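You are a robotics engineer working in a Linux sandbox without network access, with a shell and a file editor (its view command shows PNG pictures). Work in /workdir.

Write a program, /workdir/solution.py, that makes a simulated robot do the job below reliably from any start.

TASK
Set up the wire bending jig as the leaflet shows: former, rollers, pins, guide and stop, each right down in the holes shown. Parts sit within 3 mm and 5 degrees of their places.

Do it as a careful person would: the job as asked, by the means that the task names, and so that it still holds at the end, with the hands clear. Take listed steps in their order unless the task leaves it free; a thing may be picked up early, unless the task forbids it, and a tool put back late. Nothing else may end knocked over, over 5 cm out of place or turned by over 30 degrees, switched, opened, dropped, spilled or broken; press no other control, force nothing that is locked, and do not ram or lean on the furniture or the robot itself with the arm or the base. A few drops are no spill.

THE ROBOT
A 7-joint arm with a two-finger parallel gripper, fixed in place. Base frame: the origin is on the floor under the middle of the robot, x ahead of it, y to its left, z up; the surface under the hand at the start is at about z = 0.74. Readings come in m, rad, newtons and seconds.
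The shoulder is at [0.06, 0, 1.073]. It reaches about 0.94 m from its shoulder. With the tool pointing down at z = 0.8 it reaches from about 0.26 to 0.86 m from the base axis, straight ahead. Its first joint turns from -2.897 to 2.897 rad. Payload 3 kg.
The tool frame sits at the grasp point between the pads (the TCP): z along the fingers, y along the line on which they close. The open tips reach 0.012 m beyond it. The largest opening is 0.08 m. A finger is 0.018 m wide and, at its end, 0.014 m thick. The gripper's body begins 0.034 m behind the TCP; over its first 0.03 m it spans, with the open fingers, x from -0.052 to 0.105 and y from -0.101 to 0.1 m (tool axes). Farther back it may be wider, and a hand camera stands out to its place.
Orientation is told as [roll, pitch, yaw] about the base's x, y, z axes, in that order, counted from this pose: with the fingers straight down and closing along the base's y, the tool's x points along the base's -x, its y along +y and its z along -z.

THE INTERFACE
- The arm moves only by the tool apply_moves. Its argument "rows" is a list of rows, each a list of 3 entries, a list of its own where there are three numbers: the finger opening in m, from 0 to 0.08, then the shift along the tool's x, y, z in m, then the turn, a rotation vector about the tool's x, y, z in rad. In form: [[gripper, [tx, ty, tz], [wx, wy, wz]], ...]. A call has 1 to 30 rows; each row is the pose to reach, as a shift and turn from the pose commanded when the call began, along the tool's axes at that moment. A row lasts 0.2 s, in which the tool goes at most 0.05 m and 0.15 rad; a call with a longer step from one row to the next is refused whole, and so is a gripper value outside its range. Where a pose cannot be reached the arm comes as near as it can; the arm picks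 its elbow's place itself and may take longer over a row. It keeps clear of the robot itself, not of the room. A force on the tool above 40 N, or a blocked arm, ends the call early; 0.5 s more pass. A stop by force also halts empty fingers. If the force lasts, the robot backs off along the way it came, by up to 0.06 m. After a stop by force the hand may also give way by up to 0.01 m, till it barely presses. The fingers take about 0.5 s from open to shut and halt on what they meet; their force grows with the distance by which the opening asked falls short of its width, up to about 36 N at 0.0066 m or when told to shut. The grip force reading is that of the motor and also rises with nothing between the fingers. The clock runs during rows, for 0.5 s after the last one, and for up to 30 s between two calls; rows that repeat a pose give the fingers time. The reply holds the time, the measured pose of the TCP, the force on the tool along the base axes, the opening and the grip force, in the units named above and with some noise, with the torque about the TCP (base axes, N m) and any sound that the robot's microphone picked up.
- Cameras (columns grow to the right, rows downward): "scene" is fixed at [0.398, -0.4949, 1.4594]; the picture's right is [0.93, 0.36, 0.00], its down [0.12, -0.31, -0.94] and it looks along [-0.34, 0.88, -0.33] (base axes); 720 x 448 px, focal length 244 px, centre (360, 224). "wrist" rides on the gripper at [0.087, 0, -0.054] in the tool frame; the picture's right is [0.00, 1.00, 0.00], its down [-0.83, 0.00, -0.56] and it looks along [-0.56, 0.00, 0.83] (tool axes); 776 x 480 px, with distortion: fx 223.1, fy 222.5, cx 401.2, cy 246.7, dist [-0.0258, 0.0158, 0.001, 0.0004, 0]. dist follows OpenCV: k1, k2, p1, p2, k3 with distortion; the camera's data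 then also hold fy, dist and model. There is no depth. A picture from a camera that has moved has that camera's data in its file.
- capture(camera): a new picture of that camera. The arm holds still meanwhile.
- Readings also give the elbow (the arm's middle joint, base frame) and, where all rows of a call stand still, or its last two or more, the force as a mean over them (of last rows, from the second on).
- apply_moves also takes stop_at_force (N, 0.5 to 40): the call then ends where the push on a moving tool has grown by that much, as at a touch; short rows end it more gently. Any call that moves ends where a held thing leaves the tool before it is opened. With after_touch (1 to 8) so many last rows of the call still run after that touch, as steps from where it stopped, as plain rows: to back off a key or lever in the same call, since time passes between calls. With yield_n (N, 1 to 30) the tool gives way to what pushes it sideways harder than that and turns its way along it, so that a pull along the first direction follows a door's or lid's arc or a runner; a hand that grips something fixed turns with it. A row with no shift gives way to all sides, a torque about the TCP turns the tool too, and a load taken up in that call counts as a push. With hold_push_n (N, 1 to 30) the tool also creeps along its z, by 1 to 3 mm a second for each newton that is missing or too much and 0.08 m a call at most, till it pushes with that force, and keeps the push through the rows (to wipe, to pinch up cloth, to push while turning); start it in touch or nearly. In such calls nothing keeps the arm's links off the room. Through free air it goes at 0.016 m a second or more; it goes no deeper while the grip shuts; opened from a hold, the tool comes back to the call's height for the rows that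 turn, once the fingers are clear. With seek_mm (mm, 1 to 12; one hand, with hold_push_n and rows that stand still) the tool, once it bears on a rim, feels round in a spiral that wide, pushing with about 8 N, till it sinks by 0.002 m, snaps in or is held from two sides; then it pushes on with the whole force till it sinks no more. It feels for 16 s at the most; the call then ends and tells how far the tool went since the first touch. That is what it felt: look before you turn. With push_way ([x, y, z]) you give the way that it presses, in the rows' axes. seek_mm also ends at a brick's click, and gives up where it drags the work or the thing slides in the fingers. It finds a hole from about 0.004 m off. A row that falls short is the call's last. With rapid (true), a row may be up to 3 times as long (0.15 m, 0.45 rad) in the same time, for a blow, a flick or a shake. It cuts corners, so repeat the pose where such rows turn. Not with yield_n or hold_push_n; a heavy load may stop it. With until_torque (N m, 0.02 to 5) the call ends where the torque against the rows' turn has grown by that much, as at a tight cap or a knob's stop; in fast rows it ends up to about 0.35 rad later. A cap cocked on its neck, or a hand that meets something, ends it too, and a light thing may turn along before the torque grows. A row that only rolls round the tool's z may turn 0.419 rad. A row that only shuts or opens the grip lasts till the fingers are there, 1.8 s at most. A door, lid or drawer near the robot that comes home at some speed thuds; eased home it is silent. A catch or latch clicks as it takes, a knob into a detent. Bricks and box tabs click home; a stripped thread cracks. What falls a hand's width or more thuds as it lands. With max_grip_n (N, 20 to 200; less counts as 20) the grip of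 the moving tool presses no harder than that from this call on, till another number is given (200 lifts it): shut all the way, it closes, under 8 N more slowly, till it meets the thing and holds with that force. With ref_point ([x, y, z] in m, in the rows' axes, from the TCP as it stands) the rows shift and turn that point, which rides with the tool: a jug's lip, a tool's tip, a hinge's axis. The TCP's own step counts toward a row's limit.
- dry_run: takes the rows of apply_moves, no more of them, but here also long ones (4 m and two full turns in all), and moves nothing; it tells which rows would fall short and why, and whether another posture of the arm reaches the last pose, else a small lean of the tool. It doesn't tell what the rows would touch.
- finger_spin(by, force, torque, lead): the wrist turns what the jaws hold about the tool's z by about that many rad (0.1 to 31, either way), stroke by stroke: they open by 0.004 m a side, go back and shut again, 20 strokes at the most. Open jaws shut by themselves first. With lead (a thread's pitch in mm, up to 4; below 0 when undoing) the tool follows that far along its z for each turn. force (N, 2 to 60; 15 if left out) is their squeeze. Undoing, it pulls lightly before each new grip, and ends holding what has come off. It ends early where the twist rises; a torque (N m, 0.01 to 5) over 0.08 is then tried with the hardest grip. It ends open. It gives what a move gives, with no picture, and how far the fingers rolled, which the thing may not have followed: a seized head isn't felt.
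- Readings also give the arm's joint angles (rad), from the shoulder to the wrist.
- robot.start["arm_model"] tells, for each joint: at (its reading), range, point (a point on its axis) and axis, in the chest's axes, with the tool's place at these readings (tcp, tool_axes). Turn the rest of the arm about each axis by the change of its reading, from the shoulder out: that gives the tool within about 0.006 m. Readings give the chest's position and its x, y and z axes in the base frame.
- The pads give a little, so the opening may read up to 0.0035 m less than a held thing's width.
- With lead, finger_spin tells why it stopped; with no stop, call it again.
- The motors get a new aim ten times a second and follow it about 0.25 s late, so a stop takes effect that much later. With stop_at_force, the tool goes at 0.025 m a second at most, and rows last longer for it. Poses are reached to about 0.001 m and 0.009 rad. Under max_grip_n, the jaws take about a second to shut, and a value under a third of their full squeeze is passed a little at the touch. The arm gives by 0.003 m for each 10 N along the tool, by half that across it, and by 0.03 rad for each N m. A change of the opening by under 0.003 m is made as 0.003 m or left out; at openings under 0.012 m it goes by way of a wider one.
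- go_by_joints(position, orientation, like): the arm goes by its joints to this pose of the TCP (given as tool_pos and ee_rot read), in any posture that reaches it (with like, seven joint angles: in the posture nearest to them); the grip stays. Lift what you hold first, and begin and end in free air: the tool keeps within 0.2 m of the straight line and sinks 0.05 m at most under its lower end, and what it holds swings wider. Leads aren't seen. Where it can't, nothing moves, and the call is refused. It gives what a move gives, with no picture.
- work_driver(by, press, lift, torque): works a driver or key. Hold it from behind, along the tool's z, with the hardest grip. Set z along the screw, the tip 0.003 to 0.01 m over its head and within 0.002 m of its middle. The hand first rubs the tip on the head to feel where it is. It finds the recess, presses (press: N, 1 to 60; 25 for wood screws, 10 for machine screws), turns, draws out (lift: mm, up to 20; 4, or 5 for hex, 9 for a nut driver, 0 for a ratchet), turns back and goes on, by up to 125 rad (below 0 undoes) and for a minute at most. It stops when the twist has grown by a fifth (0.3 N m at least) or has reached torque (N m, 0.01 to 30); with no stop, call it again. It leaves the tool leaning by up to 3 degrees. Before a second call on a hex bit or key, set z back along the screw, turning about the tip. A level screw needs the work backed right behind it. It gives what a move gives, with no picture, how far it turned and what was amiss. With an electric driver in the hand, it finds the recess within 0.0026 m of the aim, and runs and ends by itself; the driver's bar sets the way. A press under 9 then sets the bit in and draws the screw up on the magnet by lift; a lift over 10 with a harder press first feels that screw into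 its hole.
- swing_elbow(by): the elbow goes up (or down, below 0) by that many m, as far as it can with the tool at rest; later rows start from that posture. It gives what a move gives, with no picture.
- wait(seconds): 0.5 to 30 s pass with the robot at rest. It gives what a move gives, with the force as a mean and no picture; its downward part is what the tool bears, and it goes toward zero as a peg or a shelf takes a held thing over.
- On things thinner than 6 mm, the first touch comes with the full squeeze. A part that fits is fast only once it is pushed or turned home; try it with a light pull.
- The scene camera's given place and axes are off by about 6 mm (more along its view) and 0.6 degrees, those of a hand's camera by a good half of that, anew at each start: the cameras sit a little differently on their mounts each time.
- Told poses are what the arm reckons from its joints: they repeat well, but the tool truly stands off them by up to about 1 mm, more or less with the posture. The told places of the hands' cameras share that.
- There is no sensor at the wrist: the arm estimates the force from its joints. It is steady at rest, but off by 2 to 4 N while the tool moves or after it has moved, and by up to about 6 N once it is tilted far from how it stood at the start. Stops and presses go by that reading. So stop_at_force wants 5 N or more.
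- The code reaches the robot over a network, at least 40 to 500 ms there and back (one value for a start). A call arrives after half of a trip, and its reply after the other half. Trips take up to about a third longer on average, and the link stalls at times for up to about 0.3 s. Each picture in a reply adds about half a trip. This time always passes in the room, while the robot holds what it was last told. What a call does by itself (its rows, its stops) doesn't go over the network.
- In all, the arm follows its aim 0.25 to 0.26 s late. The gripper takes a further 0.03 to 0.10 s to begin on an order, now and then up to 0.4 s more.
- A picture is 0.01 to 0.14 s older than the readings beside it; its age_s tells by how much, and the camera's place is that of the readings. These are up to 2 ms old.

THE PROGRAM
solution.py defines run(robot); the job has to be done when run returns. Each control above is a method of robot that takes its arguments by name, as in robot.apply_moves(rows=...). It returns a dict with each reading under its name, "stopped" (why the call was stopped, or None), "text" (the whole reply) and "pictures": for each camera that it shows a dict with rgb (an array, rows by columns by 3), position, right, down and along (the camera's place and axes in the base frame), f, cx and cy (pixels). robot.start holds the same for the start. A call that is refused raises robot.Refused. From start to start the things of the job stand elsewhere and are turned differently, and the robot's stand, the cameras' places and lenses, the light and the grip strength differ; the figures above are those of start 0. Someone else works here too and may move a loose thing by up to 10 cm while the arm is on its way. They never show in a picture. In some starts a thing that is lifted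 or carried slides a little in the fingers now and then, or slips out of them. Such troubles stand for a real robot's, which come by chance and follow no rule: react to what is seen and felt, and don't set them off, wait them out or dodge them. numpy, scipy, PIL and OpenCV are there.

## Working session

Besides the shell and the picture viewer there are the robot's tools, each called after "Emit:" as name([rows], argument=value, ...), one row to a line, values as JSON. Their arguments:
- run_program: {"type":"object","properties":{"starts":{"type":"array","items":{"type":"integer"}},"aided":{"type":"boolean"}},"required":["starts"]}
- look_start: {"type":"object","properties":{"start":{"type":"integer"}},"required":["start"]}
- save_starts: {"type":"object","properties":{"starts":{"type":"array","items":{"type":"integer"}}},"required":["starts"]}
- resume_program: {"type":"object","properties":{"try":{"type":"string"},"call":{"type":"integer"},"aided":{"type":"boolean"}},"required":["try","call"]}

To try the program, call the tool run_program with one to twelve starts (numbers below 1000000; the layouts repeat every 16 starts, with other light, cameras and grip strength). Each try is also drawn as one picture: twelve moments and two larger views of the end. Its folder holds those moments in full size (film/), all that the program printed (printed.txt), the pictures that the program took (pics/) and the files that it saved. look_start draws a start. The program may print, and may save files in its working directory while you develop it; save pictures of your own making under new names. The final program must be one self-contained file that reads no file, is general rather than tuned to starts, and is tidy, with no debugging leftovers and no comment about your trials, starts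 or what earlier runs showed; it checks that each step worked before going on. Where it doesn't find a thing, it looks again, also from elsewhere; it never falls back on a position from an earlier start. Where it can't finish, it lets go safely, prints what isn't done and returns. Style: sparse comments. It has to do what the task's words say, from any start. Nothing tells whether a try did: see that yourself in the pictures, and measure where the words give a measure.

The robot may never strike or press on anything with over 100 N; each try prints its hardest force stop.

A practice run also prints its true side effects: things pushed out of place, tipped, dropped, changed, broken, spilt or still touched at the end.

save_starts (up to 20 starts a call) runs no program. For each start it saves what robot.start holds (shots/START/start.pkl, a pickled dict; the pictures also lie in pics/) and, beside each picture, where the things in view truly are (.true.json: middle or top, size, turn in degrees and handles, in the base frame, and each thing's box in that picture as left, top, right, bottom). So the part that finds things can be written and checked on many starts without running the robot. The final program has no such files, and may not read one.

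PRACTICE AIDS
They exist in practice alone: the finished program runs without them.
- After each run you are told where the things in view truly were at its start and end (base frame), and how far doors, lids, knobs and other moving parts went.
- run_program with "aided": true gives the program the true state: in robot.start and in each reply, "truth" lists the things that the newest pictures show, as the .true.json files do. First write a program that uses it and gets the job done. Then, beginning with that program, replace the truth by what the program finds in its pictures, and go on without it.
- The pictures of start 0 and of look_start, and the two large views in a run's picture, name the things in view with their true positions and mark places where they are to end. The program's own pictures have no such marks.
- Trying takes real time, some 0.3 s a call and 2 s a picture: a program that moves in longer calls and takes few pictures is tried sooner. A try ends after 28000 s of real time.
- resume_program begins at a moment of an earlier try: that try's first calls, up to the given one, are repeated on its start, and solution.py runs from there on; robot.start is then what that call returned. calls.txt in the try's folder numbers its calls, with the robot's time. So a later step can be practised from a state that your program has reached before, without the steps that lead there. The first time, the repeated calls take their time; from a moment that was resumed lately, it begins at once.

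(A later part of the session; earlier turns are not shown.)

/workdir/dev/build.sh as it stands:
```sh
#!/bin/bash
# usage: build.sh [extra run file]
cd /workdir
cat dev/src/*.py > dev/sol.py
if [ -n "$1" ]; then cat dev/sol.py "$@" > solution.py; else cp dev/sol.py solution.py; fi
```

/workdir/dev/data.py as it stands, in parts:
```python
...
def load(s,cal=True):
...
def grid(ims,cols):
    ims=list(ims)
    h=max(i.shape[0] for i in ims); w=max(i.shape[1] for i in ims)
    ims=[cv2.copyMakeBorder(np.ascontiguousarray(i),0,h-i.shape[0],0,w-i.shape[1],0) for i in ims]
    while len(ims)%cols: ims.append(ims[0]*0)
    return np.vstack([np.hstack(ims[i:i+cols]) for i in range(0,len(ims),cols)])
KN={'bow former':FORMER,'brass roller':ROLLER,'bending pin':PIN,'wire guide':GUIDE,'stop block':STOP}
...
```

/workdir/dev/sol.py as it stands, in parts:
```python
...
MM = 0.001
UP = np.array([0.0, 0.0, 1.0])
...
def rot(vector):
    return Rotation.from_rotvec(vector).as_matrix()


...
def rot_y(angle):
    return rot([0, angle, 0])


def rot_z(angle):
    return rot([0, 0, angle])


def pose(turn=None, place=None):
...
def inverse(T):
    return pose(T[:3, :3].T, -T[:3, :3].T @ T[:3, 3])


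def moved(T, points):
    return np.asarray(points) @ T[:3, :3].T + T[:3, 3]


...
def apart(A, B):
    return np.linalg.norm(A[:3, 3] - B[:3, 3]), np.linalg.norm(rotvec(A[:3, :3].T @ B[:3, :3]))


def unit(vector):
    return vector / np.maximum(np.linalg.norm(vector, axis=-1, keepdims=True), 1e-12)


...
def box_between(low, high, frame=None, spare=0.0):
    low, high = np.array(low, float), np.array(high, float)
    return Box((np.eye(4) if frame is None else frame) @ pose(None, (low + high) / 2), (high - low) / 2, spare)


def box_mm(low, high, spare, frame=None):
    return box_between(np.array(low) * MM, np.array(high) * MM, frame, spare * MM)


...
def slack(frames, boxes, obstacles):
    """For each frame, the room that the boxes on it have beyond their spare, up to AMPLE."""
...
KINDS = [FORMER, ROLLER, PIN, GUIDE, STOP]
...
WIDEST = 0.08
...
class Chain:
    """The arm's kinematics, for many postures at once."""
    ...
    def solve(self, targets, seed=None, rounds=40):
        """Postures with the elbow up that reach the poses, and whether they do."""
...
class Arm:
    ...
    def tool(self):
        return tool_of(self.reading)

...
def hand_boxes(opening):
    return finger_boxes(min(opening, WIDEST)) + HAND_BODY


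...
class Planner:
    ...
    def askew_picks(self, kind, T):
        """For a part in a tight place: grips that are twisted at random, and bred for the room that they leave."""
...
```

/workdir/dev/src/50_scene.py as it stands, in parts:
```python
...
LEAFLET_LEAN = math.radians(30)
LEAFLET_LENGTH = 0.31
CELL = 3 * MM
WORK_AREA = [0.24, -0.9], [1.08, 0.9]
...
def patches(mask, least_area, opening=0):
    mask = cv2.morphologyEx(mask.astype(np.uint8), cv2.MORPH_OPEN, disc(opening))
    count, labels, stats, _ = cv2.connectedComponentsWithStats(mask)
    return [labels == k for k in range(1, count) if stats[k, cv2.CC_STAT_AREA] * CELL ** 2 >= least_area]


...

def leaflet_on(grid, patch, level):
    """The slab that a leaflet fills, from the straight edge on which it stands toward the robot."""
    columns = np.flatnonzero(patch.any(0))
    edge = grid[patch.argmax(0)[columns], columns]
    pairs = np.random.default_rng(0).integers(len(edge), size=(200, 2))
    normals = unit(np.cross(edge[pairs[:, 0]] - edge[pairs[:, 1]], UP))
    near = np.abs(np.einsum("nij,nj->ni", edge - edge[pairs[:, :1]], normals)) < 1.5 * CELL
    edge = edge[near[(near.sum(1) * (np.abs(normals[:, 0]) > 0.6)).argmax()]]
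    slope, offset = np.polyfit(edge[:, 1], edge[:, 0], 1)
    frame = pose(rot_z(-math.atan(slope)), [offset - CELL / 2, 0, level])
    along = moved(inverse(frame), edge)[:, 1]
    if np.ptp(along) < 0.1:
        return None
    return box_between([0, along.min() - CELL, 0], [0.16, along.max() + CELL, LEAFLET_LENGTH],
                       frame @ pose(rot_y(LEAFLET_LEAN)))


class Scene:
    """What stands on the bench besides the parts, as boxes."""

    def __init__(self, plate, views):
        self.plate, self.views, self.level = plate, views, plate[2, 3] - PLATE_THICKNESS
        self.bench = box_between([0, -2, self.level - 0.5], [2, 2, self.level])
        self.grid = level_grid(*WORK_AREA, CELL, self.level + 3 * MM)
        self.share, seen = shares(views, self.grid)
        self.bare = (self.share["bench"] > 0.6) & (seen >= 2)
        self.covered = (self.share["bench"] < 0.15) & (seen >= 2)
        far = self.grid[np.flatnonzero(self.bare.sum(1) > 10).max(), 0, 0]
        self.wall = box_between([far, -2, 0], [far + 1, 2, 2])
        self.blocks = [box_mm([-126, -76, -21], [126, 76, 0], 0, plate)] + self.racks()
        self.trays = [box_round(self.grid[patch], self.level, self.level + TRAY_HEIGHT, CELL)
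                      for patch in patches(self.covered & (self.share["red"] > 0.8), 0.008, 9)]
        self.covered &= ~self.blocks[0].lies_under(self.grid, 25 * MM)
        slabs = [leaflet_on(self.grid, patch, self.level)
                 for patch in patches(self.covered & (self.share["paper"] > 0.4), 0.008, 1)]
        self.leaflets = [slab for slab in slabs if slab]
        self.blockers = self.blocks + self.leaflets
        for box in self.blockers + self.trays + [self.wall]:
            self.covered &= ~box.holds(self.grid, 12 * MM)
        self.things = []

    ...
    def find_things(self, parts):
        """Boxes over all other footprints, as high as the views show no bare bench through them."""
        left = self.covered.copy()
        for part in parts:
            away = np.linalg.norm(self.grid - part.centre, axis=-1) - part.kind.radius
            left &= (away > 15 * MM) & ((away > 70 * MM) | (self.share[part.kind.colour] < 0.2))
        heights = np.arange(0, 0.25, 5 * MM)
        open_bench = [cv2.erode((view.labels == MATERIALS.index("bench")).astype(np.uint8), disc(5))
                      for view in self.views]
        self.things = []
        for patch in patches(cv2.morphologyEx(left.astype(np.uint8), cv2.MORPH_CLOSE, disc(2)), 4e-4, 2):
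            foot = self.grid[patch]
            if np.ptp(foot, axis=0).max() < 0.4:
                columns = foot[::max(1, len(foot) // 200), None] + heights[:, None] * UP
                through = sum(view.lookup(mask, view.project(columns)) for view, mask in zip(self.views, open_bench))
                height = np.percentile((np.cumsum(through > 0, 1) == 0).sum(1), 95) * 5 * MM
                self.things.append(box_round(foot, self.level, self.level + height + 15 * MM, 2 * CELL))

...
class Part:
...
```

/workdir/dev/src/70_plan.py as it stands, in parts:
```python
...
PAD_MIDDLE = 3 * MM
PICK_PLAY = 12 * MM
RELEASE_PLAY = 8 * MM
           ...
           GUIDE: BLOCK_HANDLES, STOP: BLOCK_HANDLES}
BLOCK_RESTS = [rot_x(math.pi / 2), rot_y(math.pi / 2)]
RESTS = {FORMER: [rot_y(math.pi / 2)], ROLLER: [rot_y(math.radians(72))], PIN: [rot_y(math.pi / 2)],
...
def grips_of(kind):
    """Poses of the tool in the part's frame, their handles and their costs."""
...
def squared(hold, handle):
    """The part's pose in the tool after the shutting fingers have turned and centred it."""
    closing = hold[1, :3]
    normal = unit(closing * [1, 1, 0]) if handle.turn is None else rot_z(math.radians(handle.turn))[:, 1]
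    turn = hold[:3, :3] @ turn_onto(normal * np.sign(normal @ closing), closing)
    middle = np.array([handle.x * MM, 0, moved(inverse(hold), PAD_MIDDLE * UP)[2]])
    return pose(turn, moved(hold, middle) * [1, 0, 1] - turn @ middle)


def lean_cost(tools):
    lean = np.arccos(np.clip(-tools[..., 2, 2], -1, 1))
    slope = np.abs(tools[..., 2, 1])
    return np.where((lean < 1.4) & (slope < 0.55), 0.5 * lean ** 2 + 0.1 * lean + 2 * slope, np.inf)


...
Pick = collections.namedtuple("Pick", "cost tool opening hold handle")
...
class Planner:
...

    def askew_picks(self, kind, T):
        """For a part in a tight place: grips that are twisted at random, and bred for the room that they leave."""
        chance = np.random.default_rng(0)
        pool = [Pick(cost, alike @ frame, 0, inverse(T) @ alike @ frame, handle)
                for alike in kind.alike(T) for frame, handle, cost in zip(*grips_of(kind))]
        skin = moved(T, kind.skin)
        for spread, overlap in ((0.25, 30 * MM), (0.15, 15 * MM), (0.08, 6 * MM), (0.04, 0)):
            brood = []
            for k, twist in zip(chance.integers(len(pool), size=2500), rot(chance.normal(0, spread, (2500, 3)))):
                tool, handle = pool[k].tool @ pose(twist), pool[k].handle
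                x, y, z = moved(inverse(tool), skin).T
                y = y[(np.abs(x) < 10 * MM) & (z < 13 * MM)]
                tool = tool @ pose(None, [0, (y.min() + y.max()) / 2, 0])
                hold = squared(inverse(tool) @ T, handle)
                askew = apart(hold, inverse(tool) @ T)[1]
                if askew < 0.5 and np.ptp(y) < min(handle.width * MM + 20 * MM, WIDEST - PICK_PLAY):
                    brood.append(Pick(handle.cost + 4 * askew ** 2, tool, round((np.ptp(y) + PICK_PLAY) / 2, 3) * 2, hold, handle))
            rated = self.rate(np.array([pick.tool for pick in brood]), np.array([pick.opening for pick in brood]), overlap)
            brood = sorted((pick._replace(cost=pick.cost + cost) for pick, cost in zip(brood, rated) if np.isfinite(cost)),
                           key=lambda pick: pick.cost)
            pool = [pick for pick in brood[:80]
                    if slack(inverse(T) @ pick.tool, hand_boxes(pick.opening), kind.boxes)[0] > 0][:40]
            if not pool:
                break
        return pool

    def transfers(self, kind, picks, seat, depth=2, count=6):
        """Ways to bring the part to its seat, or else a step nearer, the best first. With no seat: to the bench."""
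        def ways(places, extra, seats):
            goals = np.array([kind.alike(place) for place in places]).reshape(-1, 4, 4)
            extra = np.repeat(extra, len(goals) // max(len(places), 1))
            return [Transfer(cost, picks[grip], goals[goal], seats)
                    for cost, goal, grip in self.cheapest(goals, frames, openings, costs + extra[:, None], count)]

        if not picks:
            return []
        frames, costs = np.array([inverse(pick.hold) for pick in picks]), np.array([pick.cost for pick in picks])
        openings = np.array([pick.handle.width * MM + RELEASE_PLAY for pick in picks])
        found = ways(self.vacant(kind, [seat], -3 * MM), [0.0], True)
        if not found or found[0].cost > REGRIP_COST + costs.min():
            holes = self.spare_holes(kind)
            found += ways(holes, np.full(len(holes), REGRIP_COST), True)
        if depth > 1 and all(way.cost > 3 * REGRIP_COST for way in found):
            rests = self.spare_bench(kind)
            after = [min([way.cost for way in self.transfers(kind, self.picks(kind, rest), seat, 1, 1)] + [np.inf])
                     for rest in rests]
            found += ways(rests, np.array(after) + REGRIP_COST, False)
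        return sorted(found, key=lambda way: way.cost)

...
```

View /workdir/v/a.png

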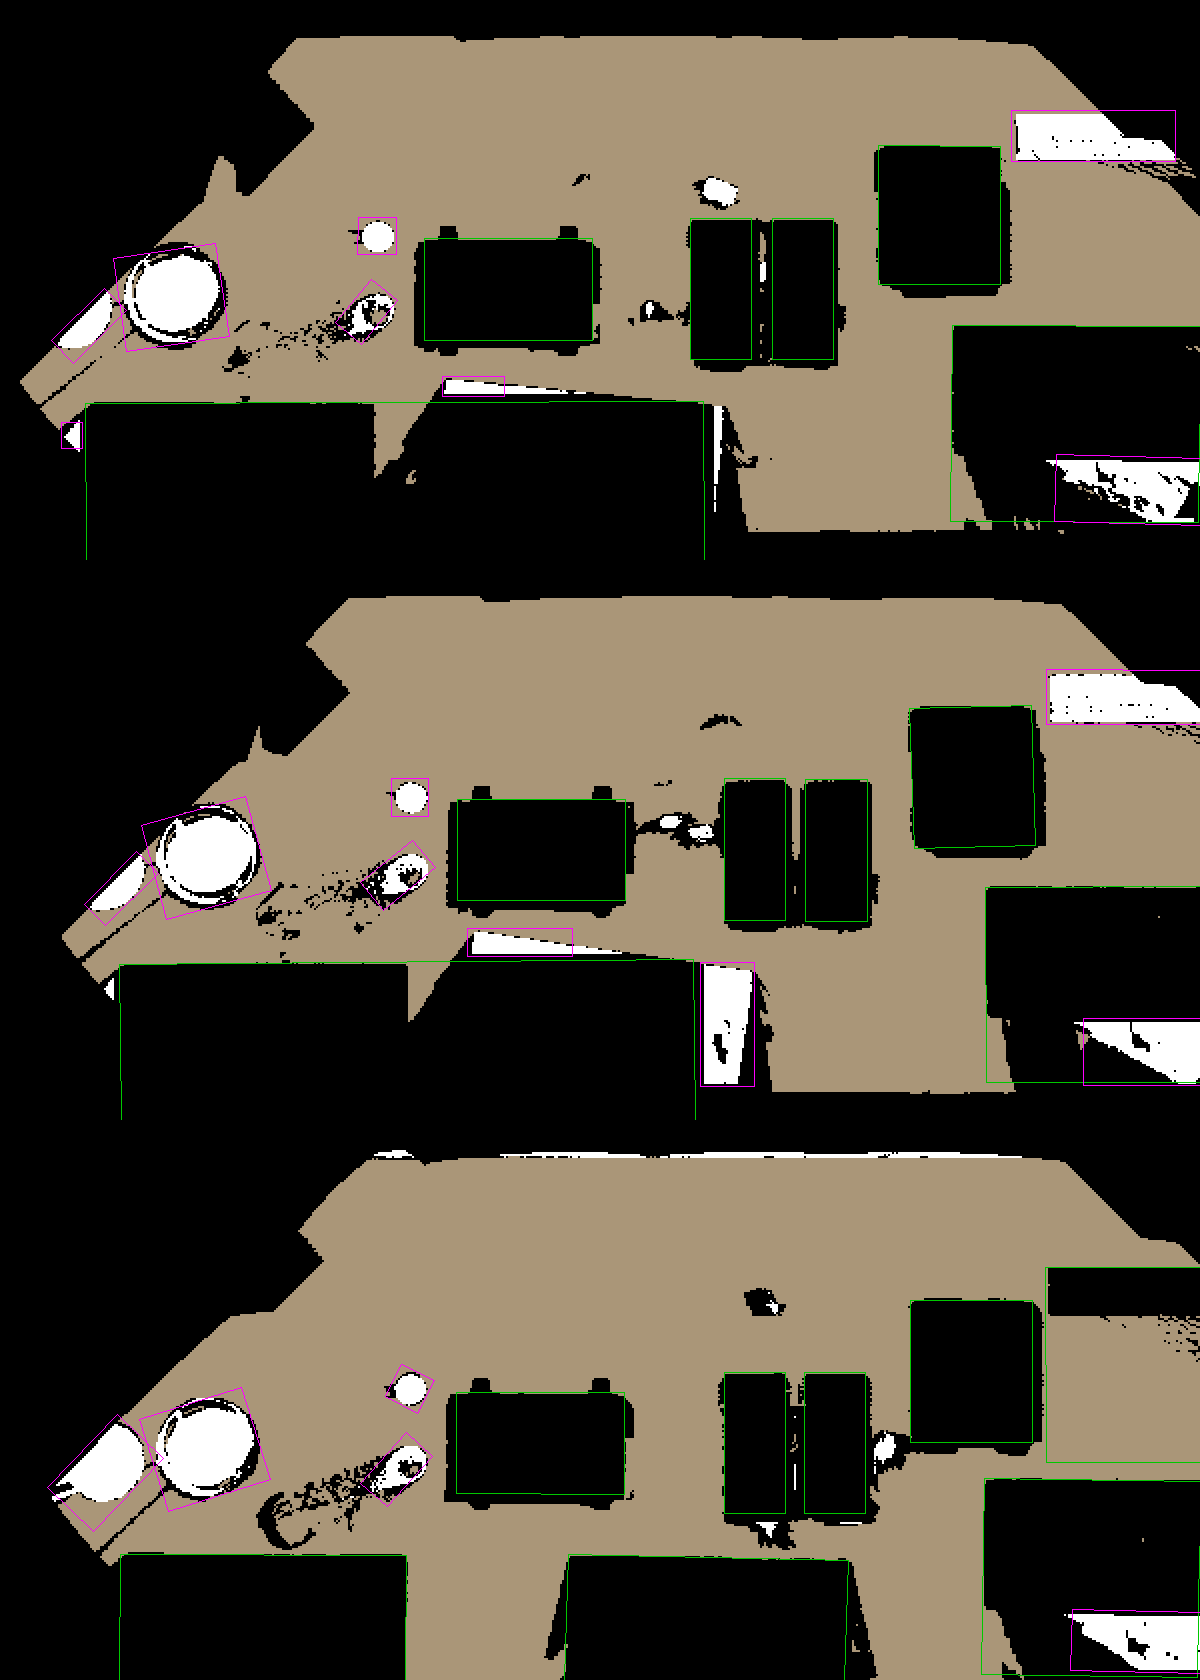

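```bash
cd /workdir; python - <<'E'
p='dev/src/50_scene.py'; s=open(p).read()
a=s.index('def leaflet_on'); b=s.index('class Scene')
s=s[:a]+'''def leaflets_on(grid, patch, level):
    """The slabs that leaflets fill, from the straight edges on which they stand toward the robot."""
    columns = np.flatnonzero(patch.any(0))
    edge = grid[patch.argmax(0)[columns], columns]
    while len(edge) * CELL > 0.1:
        pairs = edge[np.random.default_rng(0).integers(len(edge), size=(600, 2))]
        normals = unit(np.cross(pairs[:, 0] - pairs[:, 1], UP))
        near = np.abs(np.einsum("nij,nj->ni", edge - pairs[:, :1], normals)) < 1.5 * CELL
        near &= np.abs(edge[:, 1] - pairs[:, :, 1].mean(1, keepdims=True)) < LEAFLET_WIDTH / 2 + 5 * CELL
        near &= np.abs(normals[:, :1]) > 0.8
        foot = edge[near[near.sum(1).argmax()]]
        if len(foot) * CELL < 0.1:
            return
        slope, offset = np.polyfit(foot[:, 1], foot[:, 0], 1)
        frame = pose(rot_z(-math.atan(slope)), [offset - CELL / 2, 0, level])
        along = moved(inverse(frame), foot)[:, 1]
        yield box_between([0, along.min() - CELL, 0], [0.17, along.max() + CELL, LEAFLET_LENGTH],
                          frame @ pose(rot_y(LEAFLET_LEAN)))
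        edge = edge[(edge[:, 1] < foot[:, 1].min()) | (edge[:, 1] > foot[:, 1].max())]


'''+s[b:]
s=s.replace('''        slabs = [leaflet_on(self.grid, patch, self.level)
                 for patch in patches(self.covered & (self.share["paper"] > 0.4), 0.008, 1)]
        self.leaflets = [slab for slab in slabs if slab]
''','''        self.leaflets = [slab for patch in patches(self.covered & (self.share["paper"] > 0.4), 0.008, 1)
                         for slab in leaflets_on(self.grid, patch, self.level)]
''')
s=s.replace("LEAFLET_LENGTH = 0.31","LEAFLET_LENGTH = 0.31\nLEAFLET_WIDTH = 0.42")
open(p,'w').write(s)
E
cat > dev/t21.py <<'E'
from data import *
poses=pickle.load(open('dev/poses.pkl','rb'))
ims=[]
for s in range(16,32):
    D=load(s); vs=D['views']['survey']+D['views']['cal']; sc=Scene(D['plate'],vs); C=D['plate'][:3,3]
    parts=[Part(KN[t['name']],poses[s,j],1) for j,t in enumerate(D['parts'])]; cov=sc.share['bench']<0.15; sc.find_things(parts)
    im=np.zeros(sc.bare.shape+(3,),np.uint8); im[sc.bare]=(120,150,170); im[cov&(sc.share['paper']>0.4)]=90; im[sc.covered]=(255,255,255)
    for b in sc.leaflets+sc.things+sc.trays+sc.blocks:
        P=moved(b.frame,np.array([[-1,-1,-1],[-1,1,-1],[1,1,1],[1,-1,1]])*b.half)
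        cv2.polylines(im,[((P-sc.grid[0,0])[:,1::-1]/CELL).astype(np.int32)],True,(255,0,255) if b in sc.things else (0,200,0),1)
    ims.append(im[:,60:])
    print(s,[(np.round(b.frame[:2,3]-C[:2],2).tolist(),round(float(b.top-sc.level),2)) for b in sc.things if -0.3<b.frame[1,3]-C[1]<0.75],[round(b.half[1]*2000) for b in sc.leaflets])
cv2.imwrite('v/a.png',grid(ims,3))
E
bash dev/build.sh; python dev/t21.py
```

```text
16 [([-0.08, -0.2], 0.07), ([0.04, -0.21], 0.19)] [273, 432, 420, 186]
17 [([-0.08, -0.2], 0.07), ([0.03, -0.21], 0.14)] [429, 420, 429]
18 [([-0.08, -0.2], 0.07), ([0.03, -0.21], 0.19)] [429, 420, 411]
19 [([-0.08, -0.2], 0.07), ([0.03, -0.21], 0.2)] [321, 429, 402]
20 [([-0.08, -0.2], 0.07), ([0.04, -0.22], 0.14)] [231, 324, 429, 420]
21 [([-0.08, -0.2], 0.06), ([0.03, -0.21], 0.14)] [423, 423, 432]
22 [([-0.08, -0.2], 0.06), ([0.04, -0.21], 0.18)] [321, 429, 423]
23 [([-0.08, -0.2], 0.07), ([0.03, -0.21], 0.17)] [273, 423, 432, 183]
24 [([-0.08, -0.2], 0.06), ([0.03, -0.21], 0.19)] [420, 423, 435, 153]
25 [([-0.08, -0.2], 0.06), ([0.03, -0.21], 0.12)] [372, 426, 422]
26 [([-0.08, -0.2], 0.06), ([0.03, -0.21], 0.16)] [273, 432, 423]
27 [([-0.08, -0.2], 0.06), ([0.03, -0.21], 0.19)] [420, 435, 420, 147]
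28 [([-0.08, -0.2], 0.07), ([0.03, -0.21], 0.19)] [420, 432, 420, 150]
29 [([-0.08, -0.2], 0.07), ([0.03, -0.21], 0.15), ([0.34, 0.15], 0.27)] [321, 421, 429]
30 [([-0.08, -0.2], 0.07), ([0.04, -0.21], 0.16)] [321, 429, 424]
31 [([-0.08, -0.2], 0.07), ([0.04, -0.21], 0.15)] [420, 432, 420]
```

View /workdir/v/a.png

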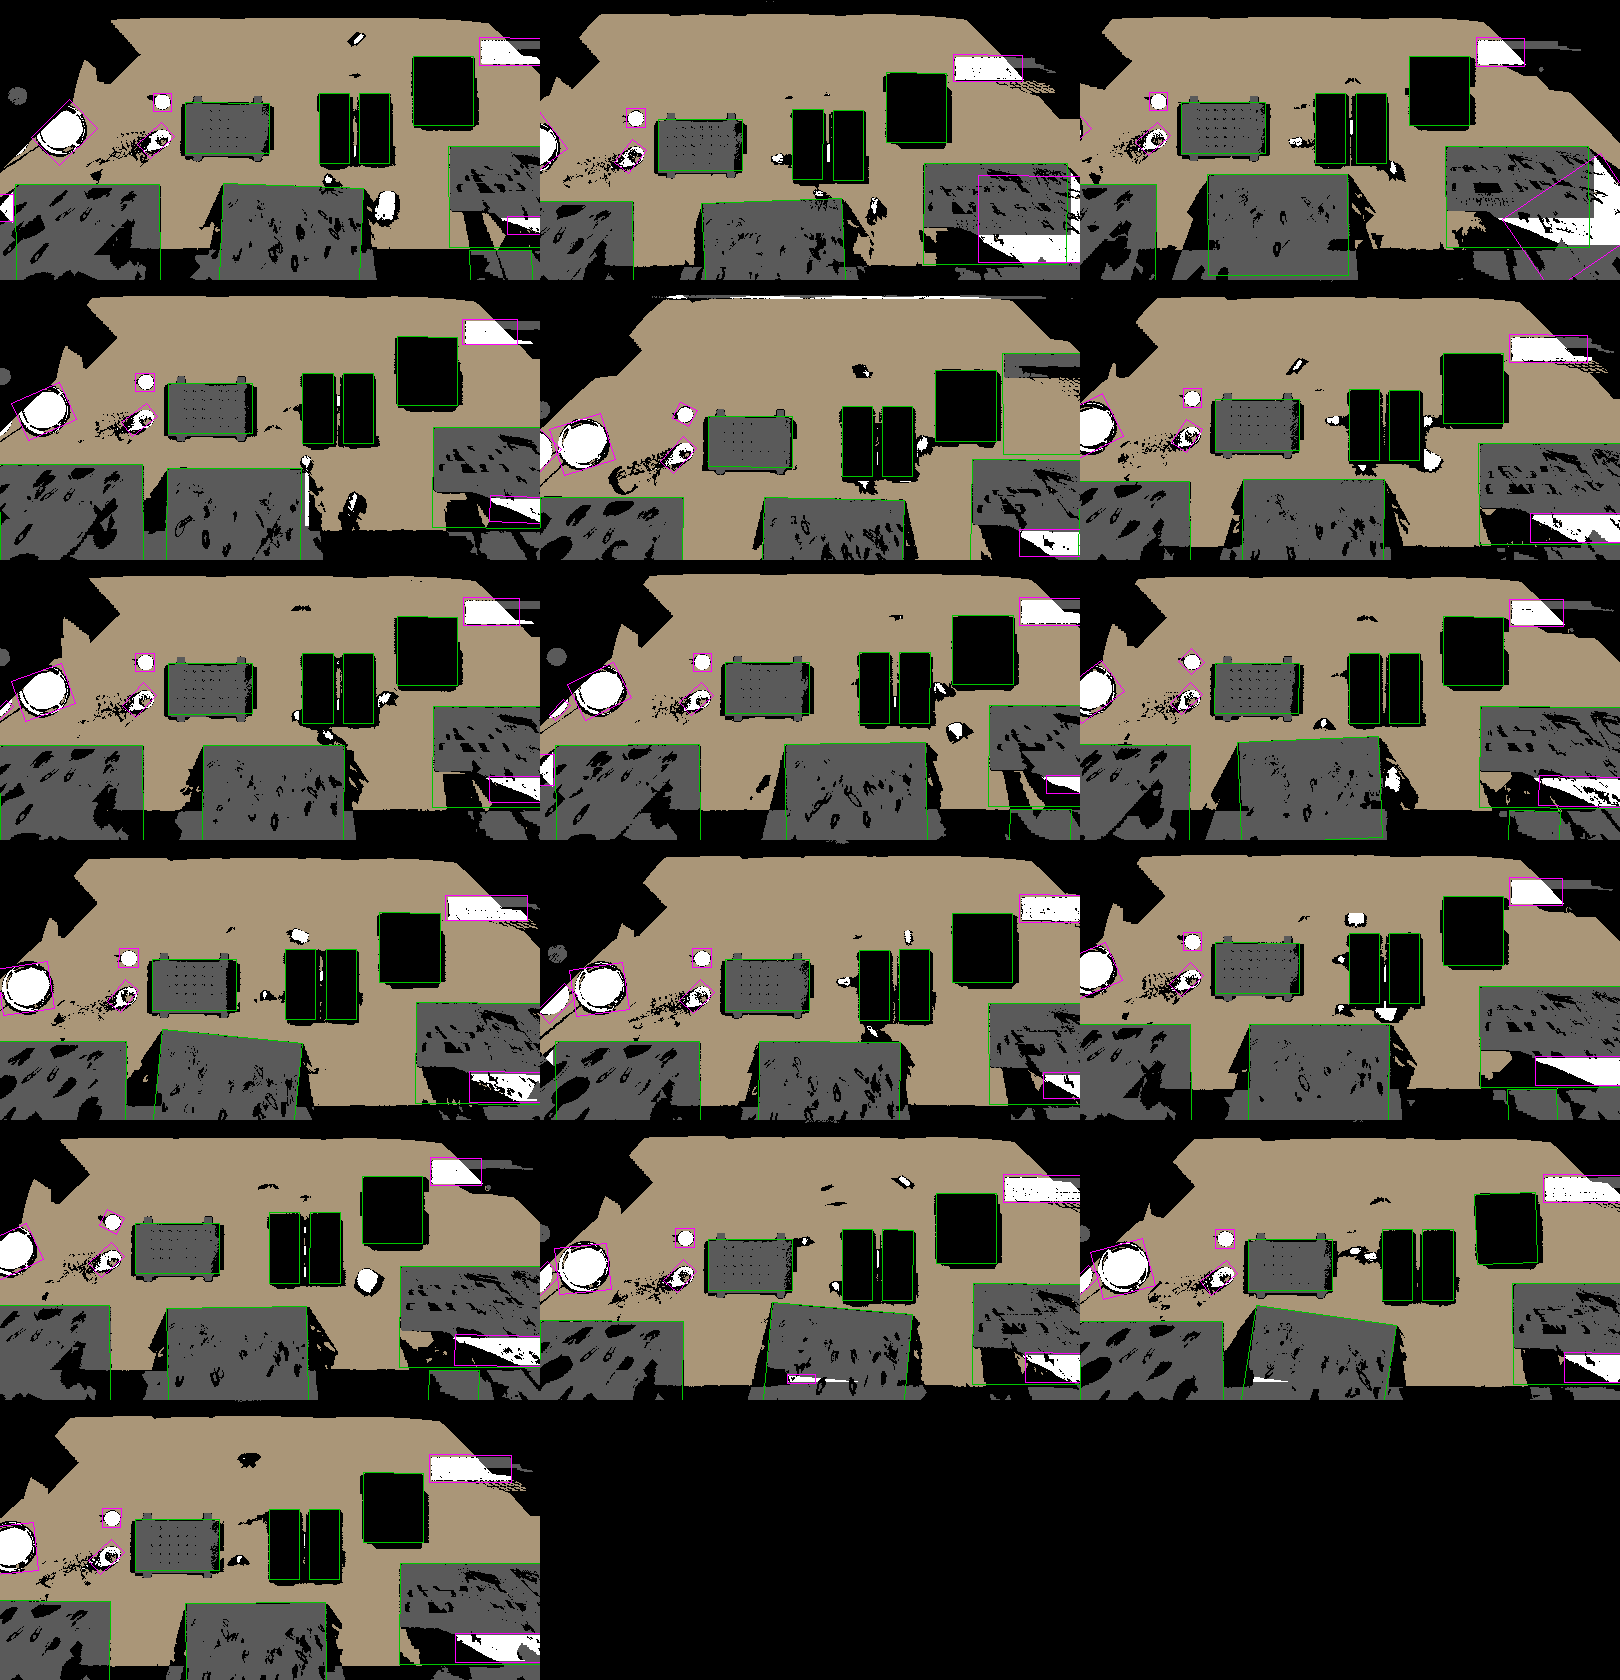

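```bash
cd /workdir; python - <<'E'
p='dev/src/50_scene.py'; s=open(p).read()
s=s.replace('''        yield box_between([0, along.min() - CELL, 0], [0.17, along.max() + CELL, LEAFLET_LENGTH],
''','''        unseen = np.clip(LEAFLET_WIDTH - np.ptp(along), CELL, 8 * CELL)
        yield box_between([0, along.min() - unseen, 0], [0.17, along.max() + unseen, LEAFLET_LENGTH],
''')
s=s.replace("self.level + height + 15 * MM","self.level + 1.5 * height + 15 * MM")
open(p,'w').write(s)
E
cat > dev/t22.py <<'E'
from data import *
poses=pickle.load(open('dev/poses.pkl','rb'))
np.set_printoptions(precision=2)
for arg in sys.argv[1:]:
    s,k=map(int,arg.split(','))
    D=load(s); vs=D['views']['survey']+D['views']['cal']; sc=Scene(D['plate'],vs); ch=Chain(D['start'])
    parts=[Part(KN[t['name']],poses[s,j],1) for j,t in enumerate(D['parts'])]; sc.find_things(parts); p=parts[k]; kind=p.kind
    pl=Planner(ch,sc,[q for q in parts if KINDS.index(q.kind)>=KINDS.index(kind) and q is not p])
    old=pl.rate
    def rate(t,o,overlap=0.0):
        r=old(t,o,overlap); print('  rate',len(t),np.isfinite(r).sum(),np.sort(r)[:3]); return r
    pl.rate=rate; t0=time.time()
    P=pl.askew_picks(kind,p.T); print(s,len(P),time.time()-t0)
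    for q in P[:3]: print('   c%.2f'%q.cost,q.handle.width,q.opening,'room',slack(q.tool,hand_boxes(q.opening),pl.obstacles)*1000,'askew %.0f'%np.degrees(apart(q.tool@q.hold,p.T)[1]),q.tool[:3,2],ch.solve(q.tool)[0],moved(q.hold,kind.middle)*1000)
E
bash dev/build.sh; python dev/t22.py 19,4 24,4 16,6
```

```text
  rate 2163 72 [1.27 1.27 1.38]
  rate 1898 709 [0.8  0.94 0.97]
  rate 2439 1536 [0.9  0.91 0.92]
  rate 2500 1893 [0.84 0.88 0.9 ]
19 40 5.007971286773682
   c1.72 19.2 0.04 room [12.] askew 16 [ 0.66 -0.04 -0.75] [[ 0.55  1.51 -0.37  0.63 -0.16  0.43 -2.08]] [ 3.65 -0.   10.41]
   c1.73 19.2 0.04 room [12.] askew 17 [ 0.66 -0.03 -0.75] [[ 0.54  1.5  -0.36  0.64 -0.15  0.42 -2.11]] [ 3.7  -0.   10.34]
   c1.73 19.2 0.04 room [12.] askew 16 [ 0.67 -0.04 -0.74] [[ 0.55  1.5  -0.39  0.65 -0.16  0.41 -2.07]] [ 3.52  0.   10.44]
  rate 2163 34 [1.21 1.21 1.38]
  rate 1892 736 [1.11 1.12 1.12]
  rate 2491 1473 [1.08 1.09 1.1 ]
  rate 2500 1852 [1.08 1.08 1.08]
24 40 4.7182440757751465
   c1.57 43.4 0.058 room [4.94] askew 13 [ 0.52 -0.5  -0.7 ] [[ 0.58  1.41 -0.47  0.75 -0.43  0.82 -1.47]] [-1.83 -0.   15.72]
   c1.57 43.4 0.058 room [4.77] askew 13 [ 0.52 -0.5  -0.69] [[ 0.58  1.41 -0.47  0.76 -0.43  0.82 -1.47]] [-1.91  0.   15.71]
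   c1.57 43.4 0.058 room [4.62] askew 13 [ 0.51 -0.49 -0.7 ] [[ 0.58  1.41 -0.46  0.75 -0.42  0.83 -1.48]] [-1.53  0.   15.68]
  rate 916 19 [2.06 2.57 2.88]
  rate 1452 181 [1.26 1.39 1.51]
  rate 1764 274 [1.08 1.12 1.17]
  rate 2059 390 [1.01 1.02 1.03]
16 40 5.2695252895355225
   c1.02 21.6 0.052 room [5.6] askew 3 [ 0.6   0.1  -0.79] [[ 0.63  1.42 -0.25  0.73 -0.12  0.41 -2.47]] [-6.58  4.31 23.8 ]
   c1.03 21.6 0.052 room [6.32] askew 3 [ 0.61  0.1  -0.78] [[ 0.64  1.42 -0.27  0.75 -0.13  0.39 -2.46]] [-7.14  4.31 23.88]
   c1.03 21.6 0.052 room [11.29] askew 1 [ 0.59  0.04 -0.8 ] [[ 0.64  1.46 -0.28  0.64 -0.16  0.52 -2.38]] [-5.9   4.34 23.97]
```

```bash
cd /workdir; python - <<'E'
p='dev/src/70_plan.py'; s=open(p).read()
a=s.index('    def askew_picks'); b=s.index('    def transfers')
s=s[:a]+'''    def askew_picks(self, kind, T):
        """For a part in a tight place: grips that are twisted at random, and bred for the room that they leave."""
        chance = np.random.default_rng(0)
        pool = [Pick(cost, alike @ frame, 0, inverse(frame), handle)
                for alike in kind.alike(T) for frame, handle, cost in zip(*grips_of(kind))]
        for spread, overlap in ((0.25, 30 * MM), (0.15, 15 * MM), (0.08, 6 * MM), (0.04, 0)):
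            twists = rot(chance.normal(0, spread, (2500, 3)))
            brood = [twisted(kind, T, pool[chance.integers(len(pool))], twist) for twist in twists]
            brood = [pick for pick in brood if pick]
            rated = self.rate(np.array([pick.tool for pick in brood]), np.array([pick.opening for pick in brood]), overlap)
            brood = [pick._replace(cost=pick.cost + cost) for pick, cost in zip(brood, rated) if np.isfinite(cost)]
            sound = (pick for pick in sorted(brood, key=lambda pick: pick.cost)
                     if slack(inverse(T) @ pick.tool, hand_boxes(pick.opening), kind.boxes)[0] > 0
                     and slack(inverse(pick.hold), hand_boxes(pick.handle.width * MM + RELEASE_PLAY), kind.boxes + [SEAT])[0] > 0)
            pool = list(itertools.islice(sound, 40))
            if not pool:
                break
        return pool

'''+s[b:]
a=s.index('def lean_cost')
s=s[:a]+'''def twisted(kind, T, pick, twist):
    """The pick with the tool turned by twist, or None if the fingers would not then shut well on the part."""
    tool, handle = pick.tool @ pose(twist), pick.handle
    x, y, z = moved(inverse(tool) @ T, kind.skin).T
    y = y[(np.abs(x) < 10 * MM) & (z < 13 * MM)]
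    if not len(y) or np.ptp(y) > min((handle.width + 20) * MM, WIDEST - PICK_PLAY):
        return None
    tool = tool @ pose(None, [0, (y.min() + y.max()) / 2, 0])
    hold = squared(inverse(tool) @ T, handle)
    askew = apart(hold, inverse(tool) @ T)[1]
    pads = moved(inverse(hold), PAD_MIDDLE * UP) / MM
    cost = handle.cost + 4 * askew ** 2 + 0.006 * ((abs(pads[0]) - abs(handle.x)) ** 2 + pads[1] ** 2)
    return Pick(cost, tool, 2 * round((np.ptp(y) + PICK_PLAY) / 2, 3), hold, handle) if askew < 0.5 else None


'''+s[a:]
s=s.replace("BLOCK_RESTS = [","SEAT = box_mm([-100, -100, -20], [100, 100, -0.5], 0)\nBLOCK_RESTS = [")
s=s.replace('''    middle = np.array([handle.x * MM, 0, moved(inverse(hold), PAD_MIDDLE * UP)[2]])
''','''    pads = moved(inverse(hold), PAD_MIDDLE * UP)
    middle = np.array([math.copysign(handle.x * MM, pads[0] if handle.x > 10 else handle.x), 0, pads[2]])
''') if False else s
open(p,'w').write(s)
E
grep -n "def squared" -A8 dev/src/70_plan.py
```

```text
56:def squared(hold, handle):
57-    """The part's pose in the tool after the shutting fingers have turned and centred it."""
58-    closing = hold[1, :3]
59-    normal = unit(closing * [1, 1, 0]) if handle.turn is None else rot_z(math.radians(handle.turn))[:, 1]
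60-    turn = hold[:3, :3] @ turn_onto(normal * np.sign(normal @ closing), closing)
61-    middle = np.array([handle.x * MM, 0, moved(inverse(hold), PAD_MIDDLE * UP)[2]])
62-    return pose(turn, moved(hold, middle) * [1, 0, 1] - turn @ middle)
63-
64-
```

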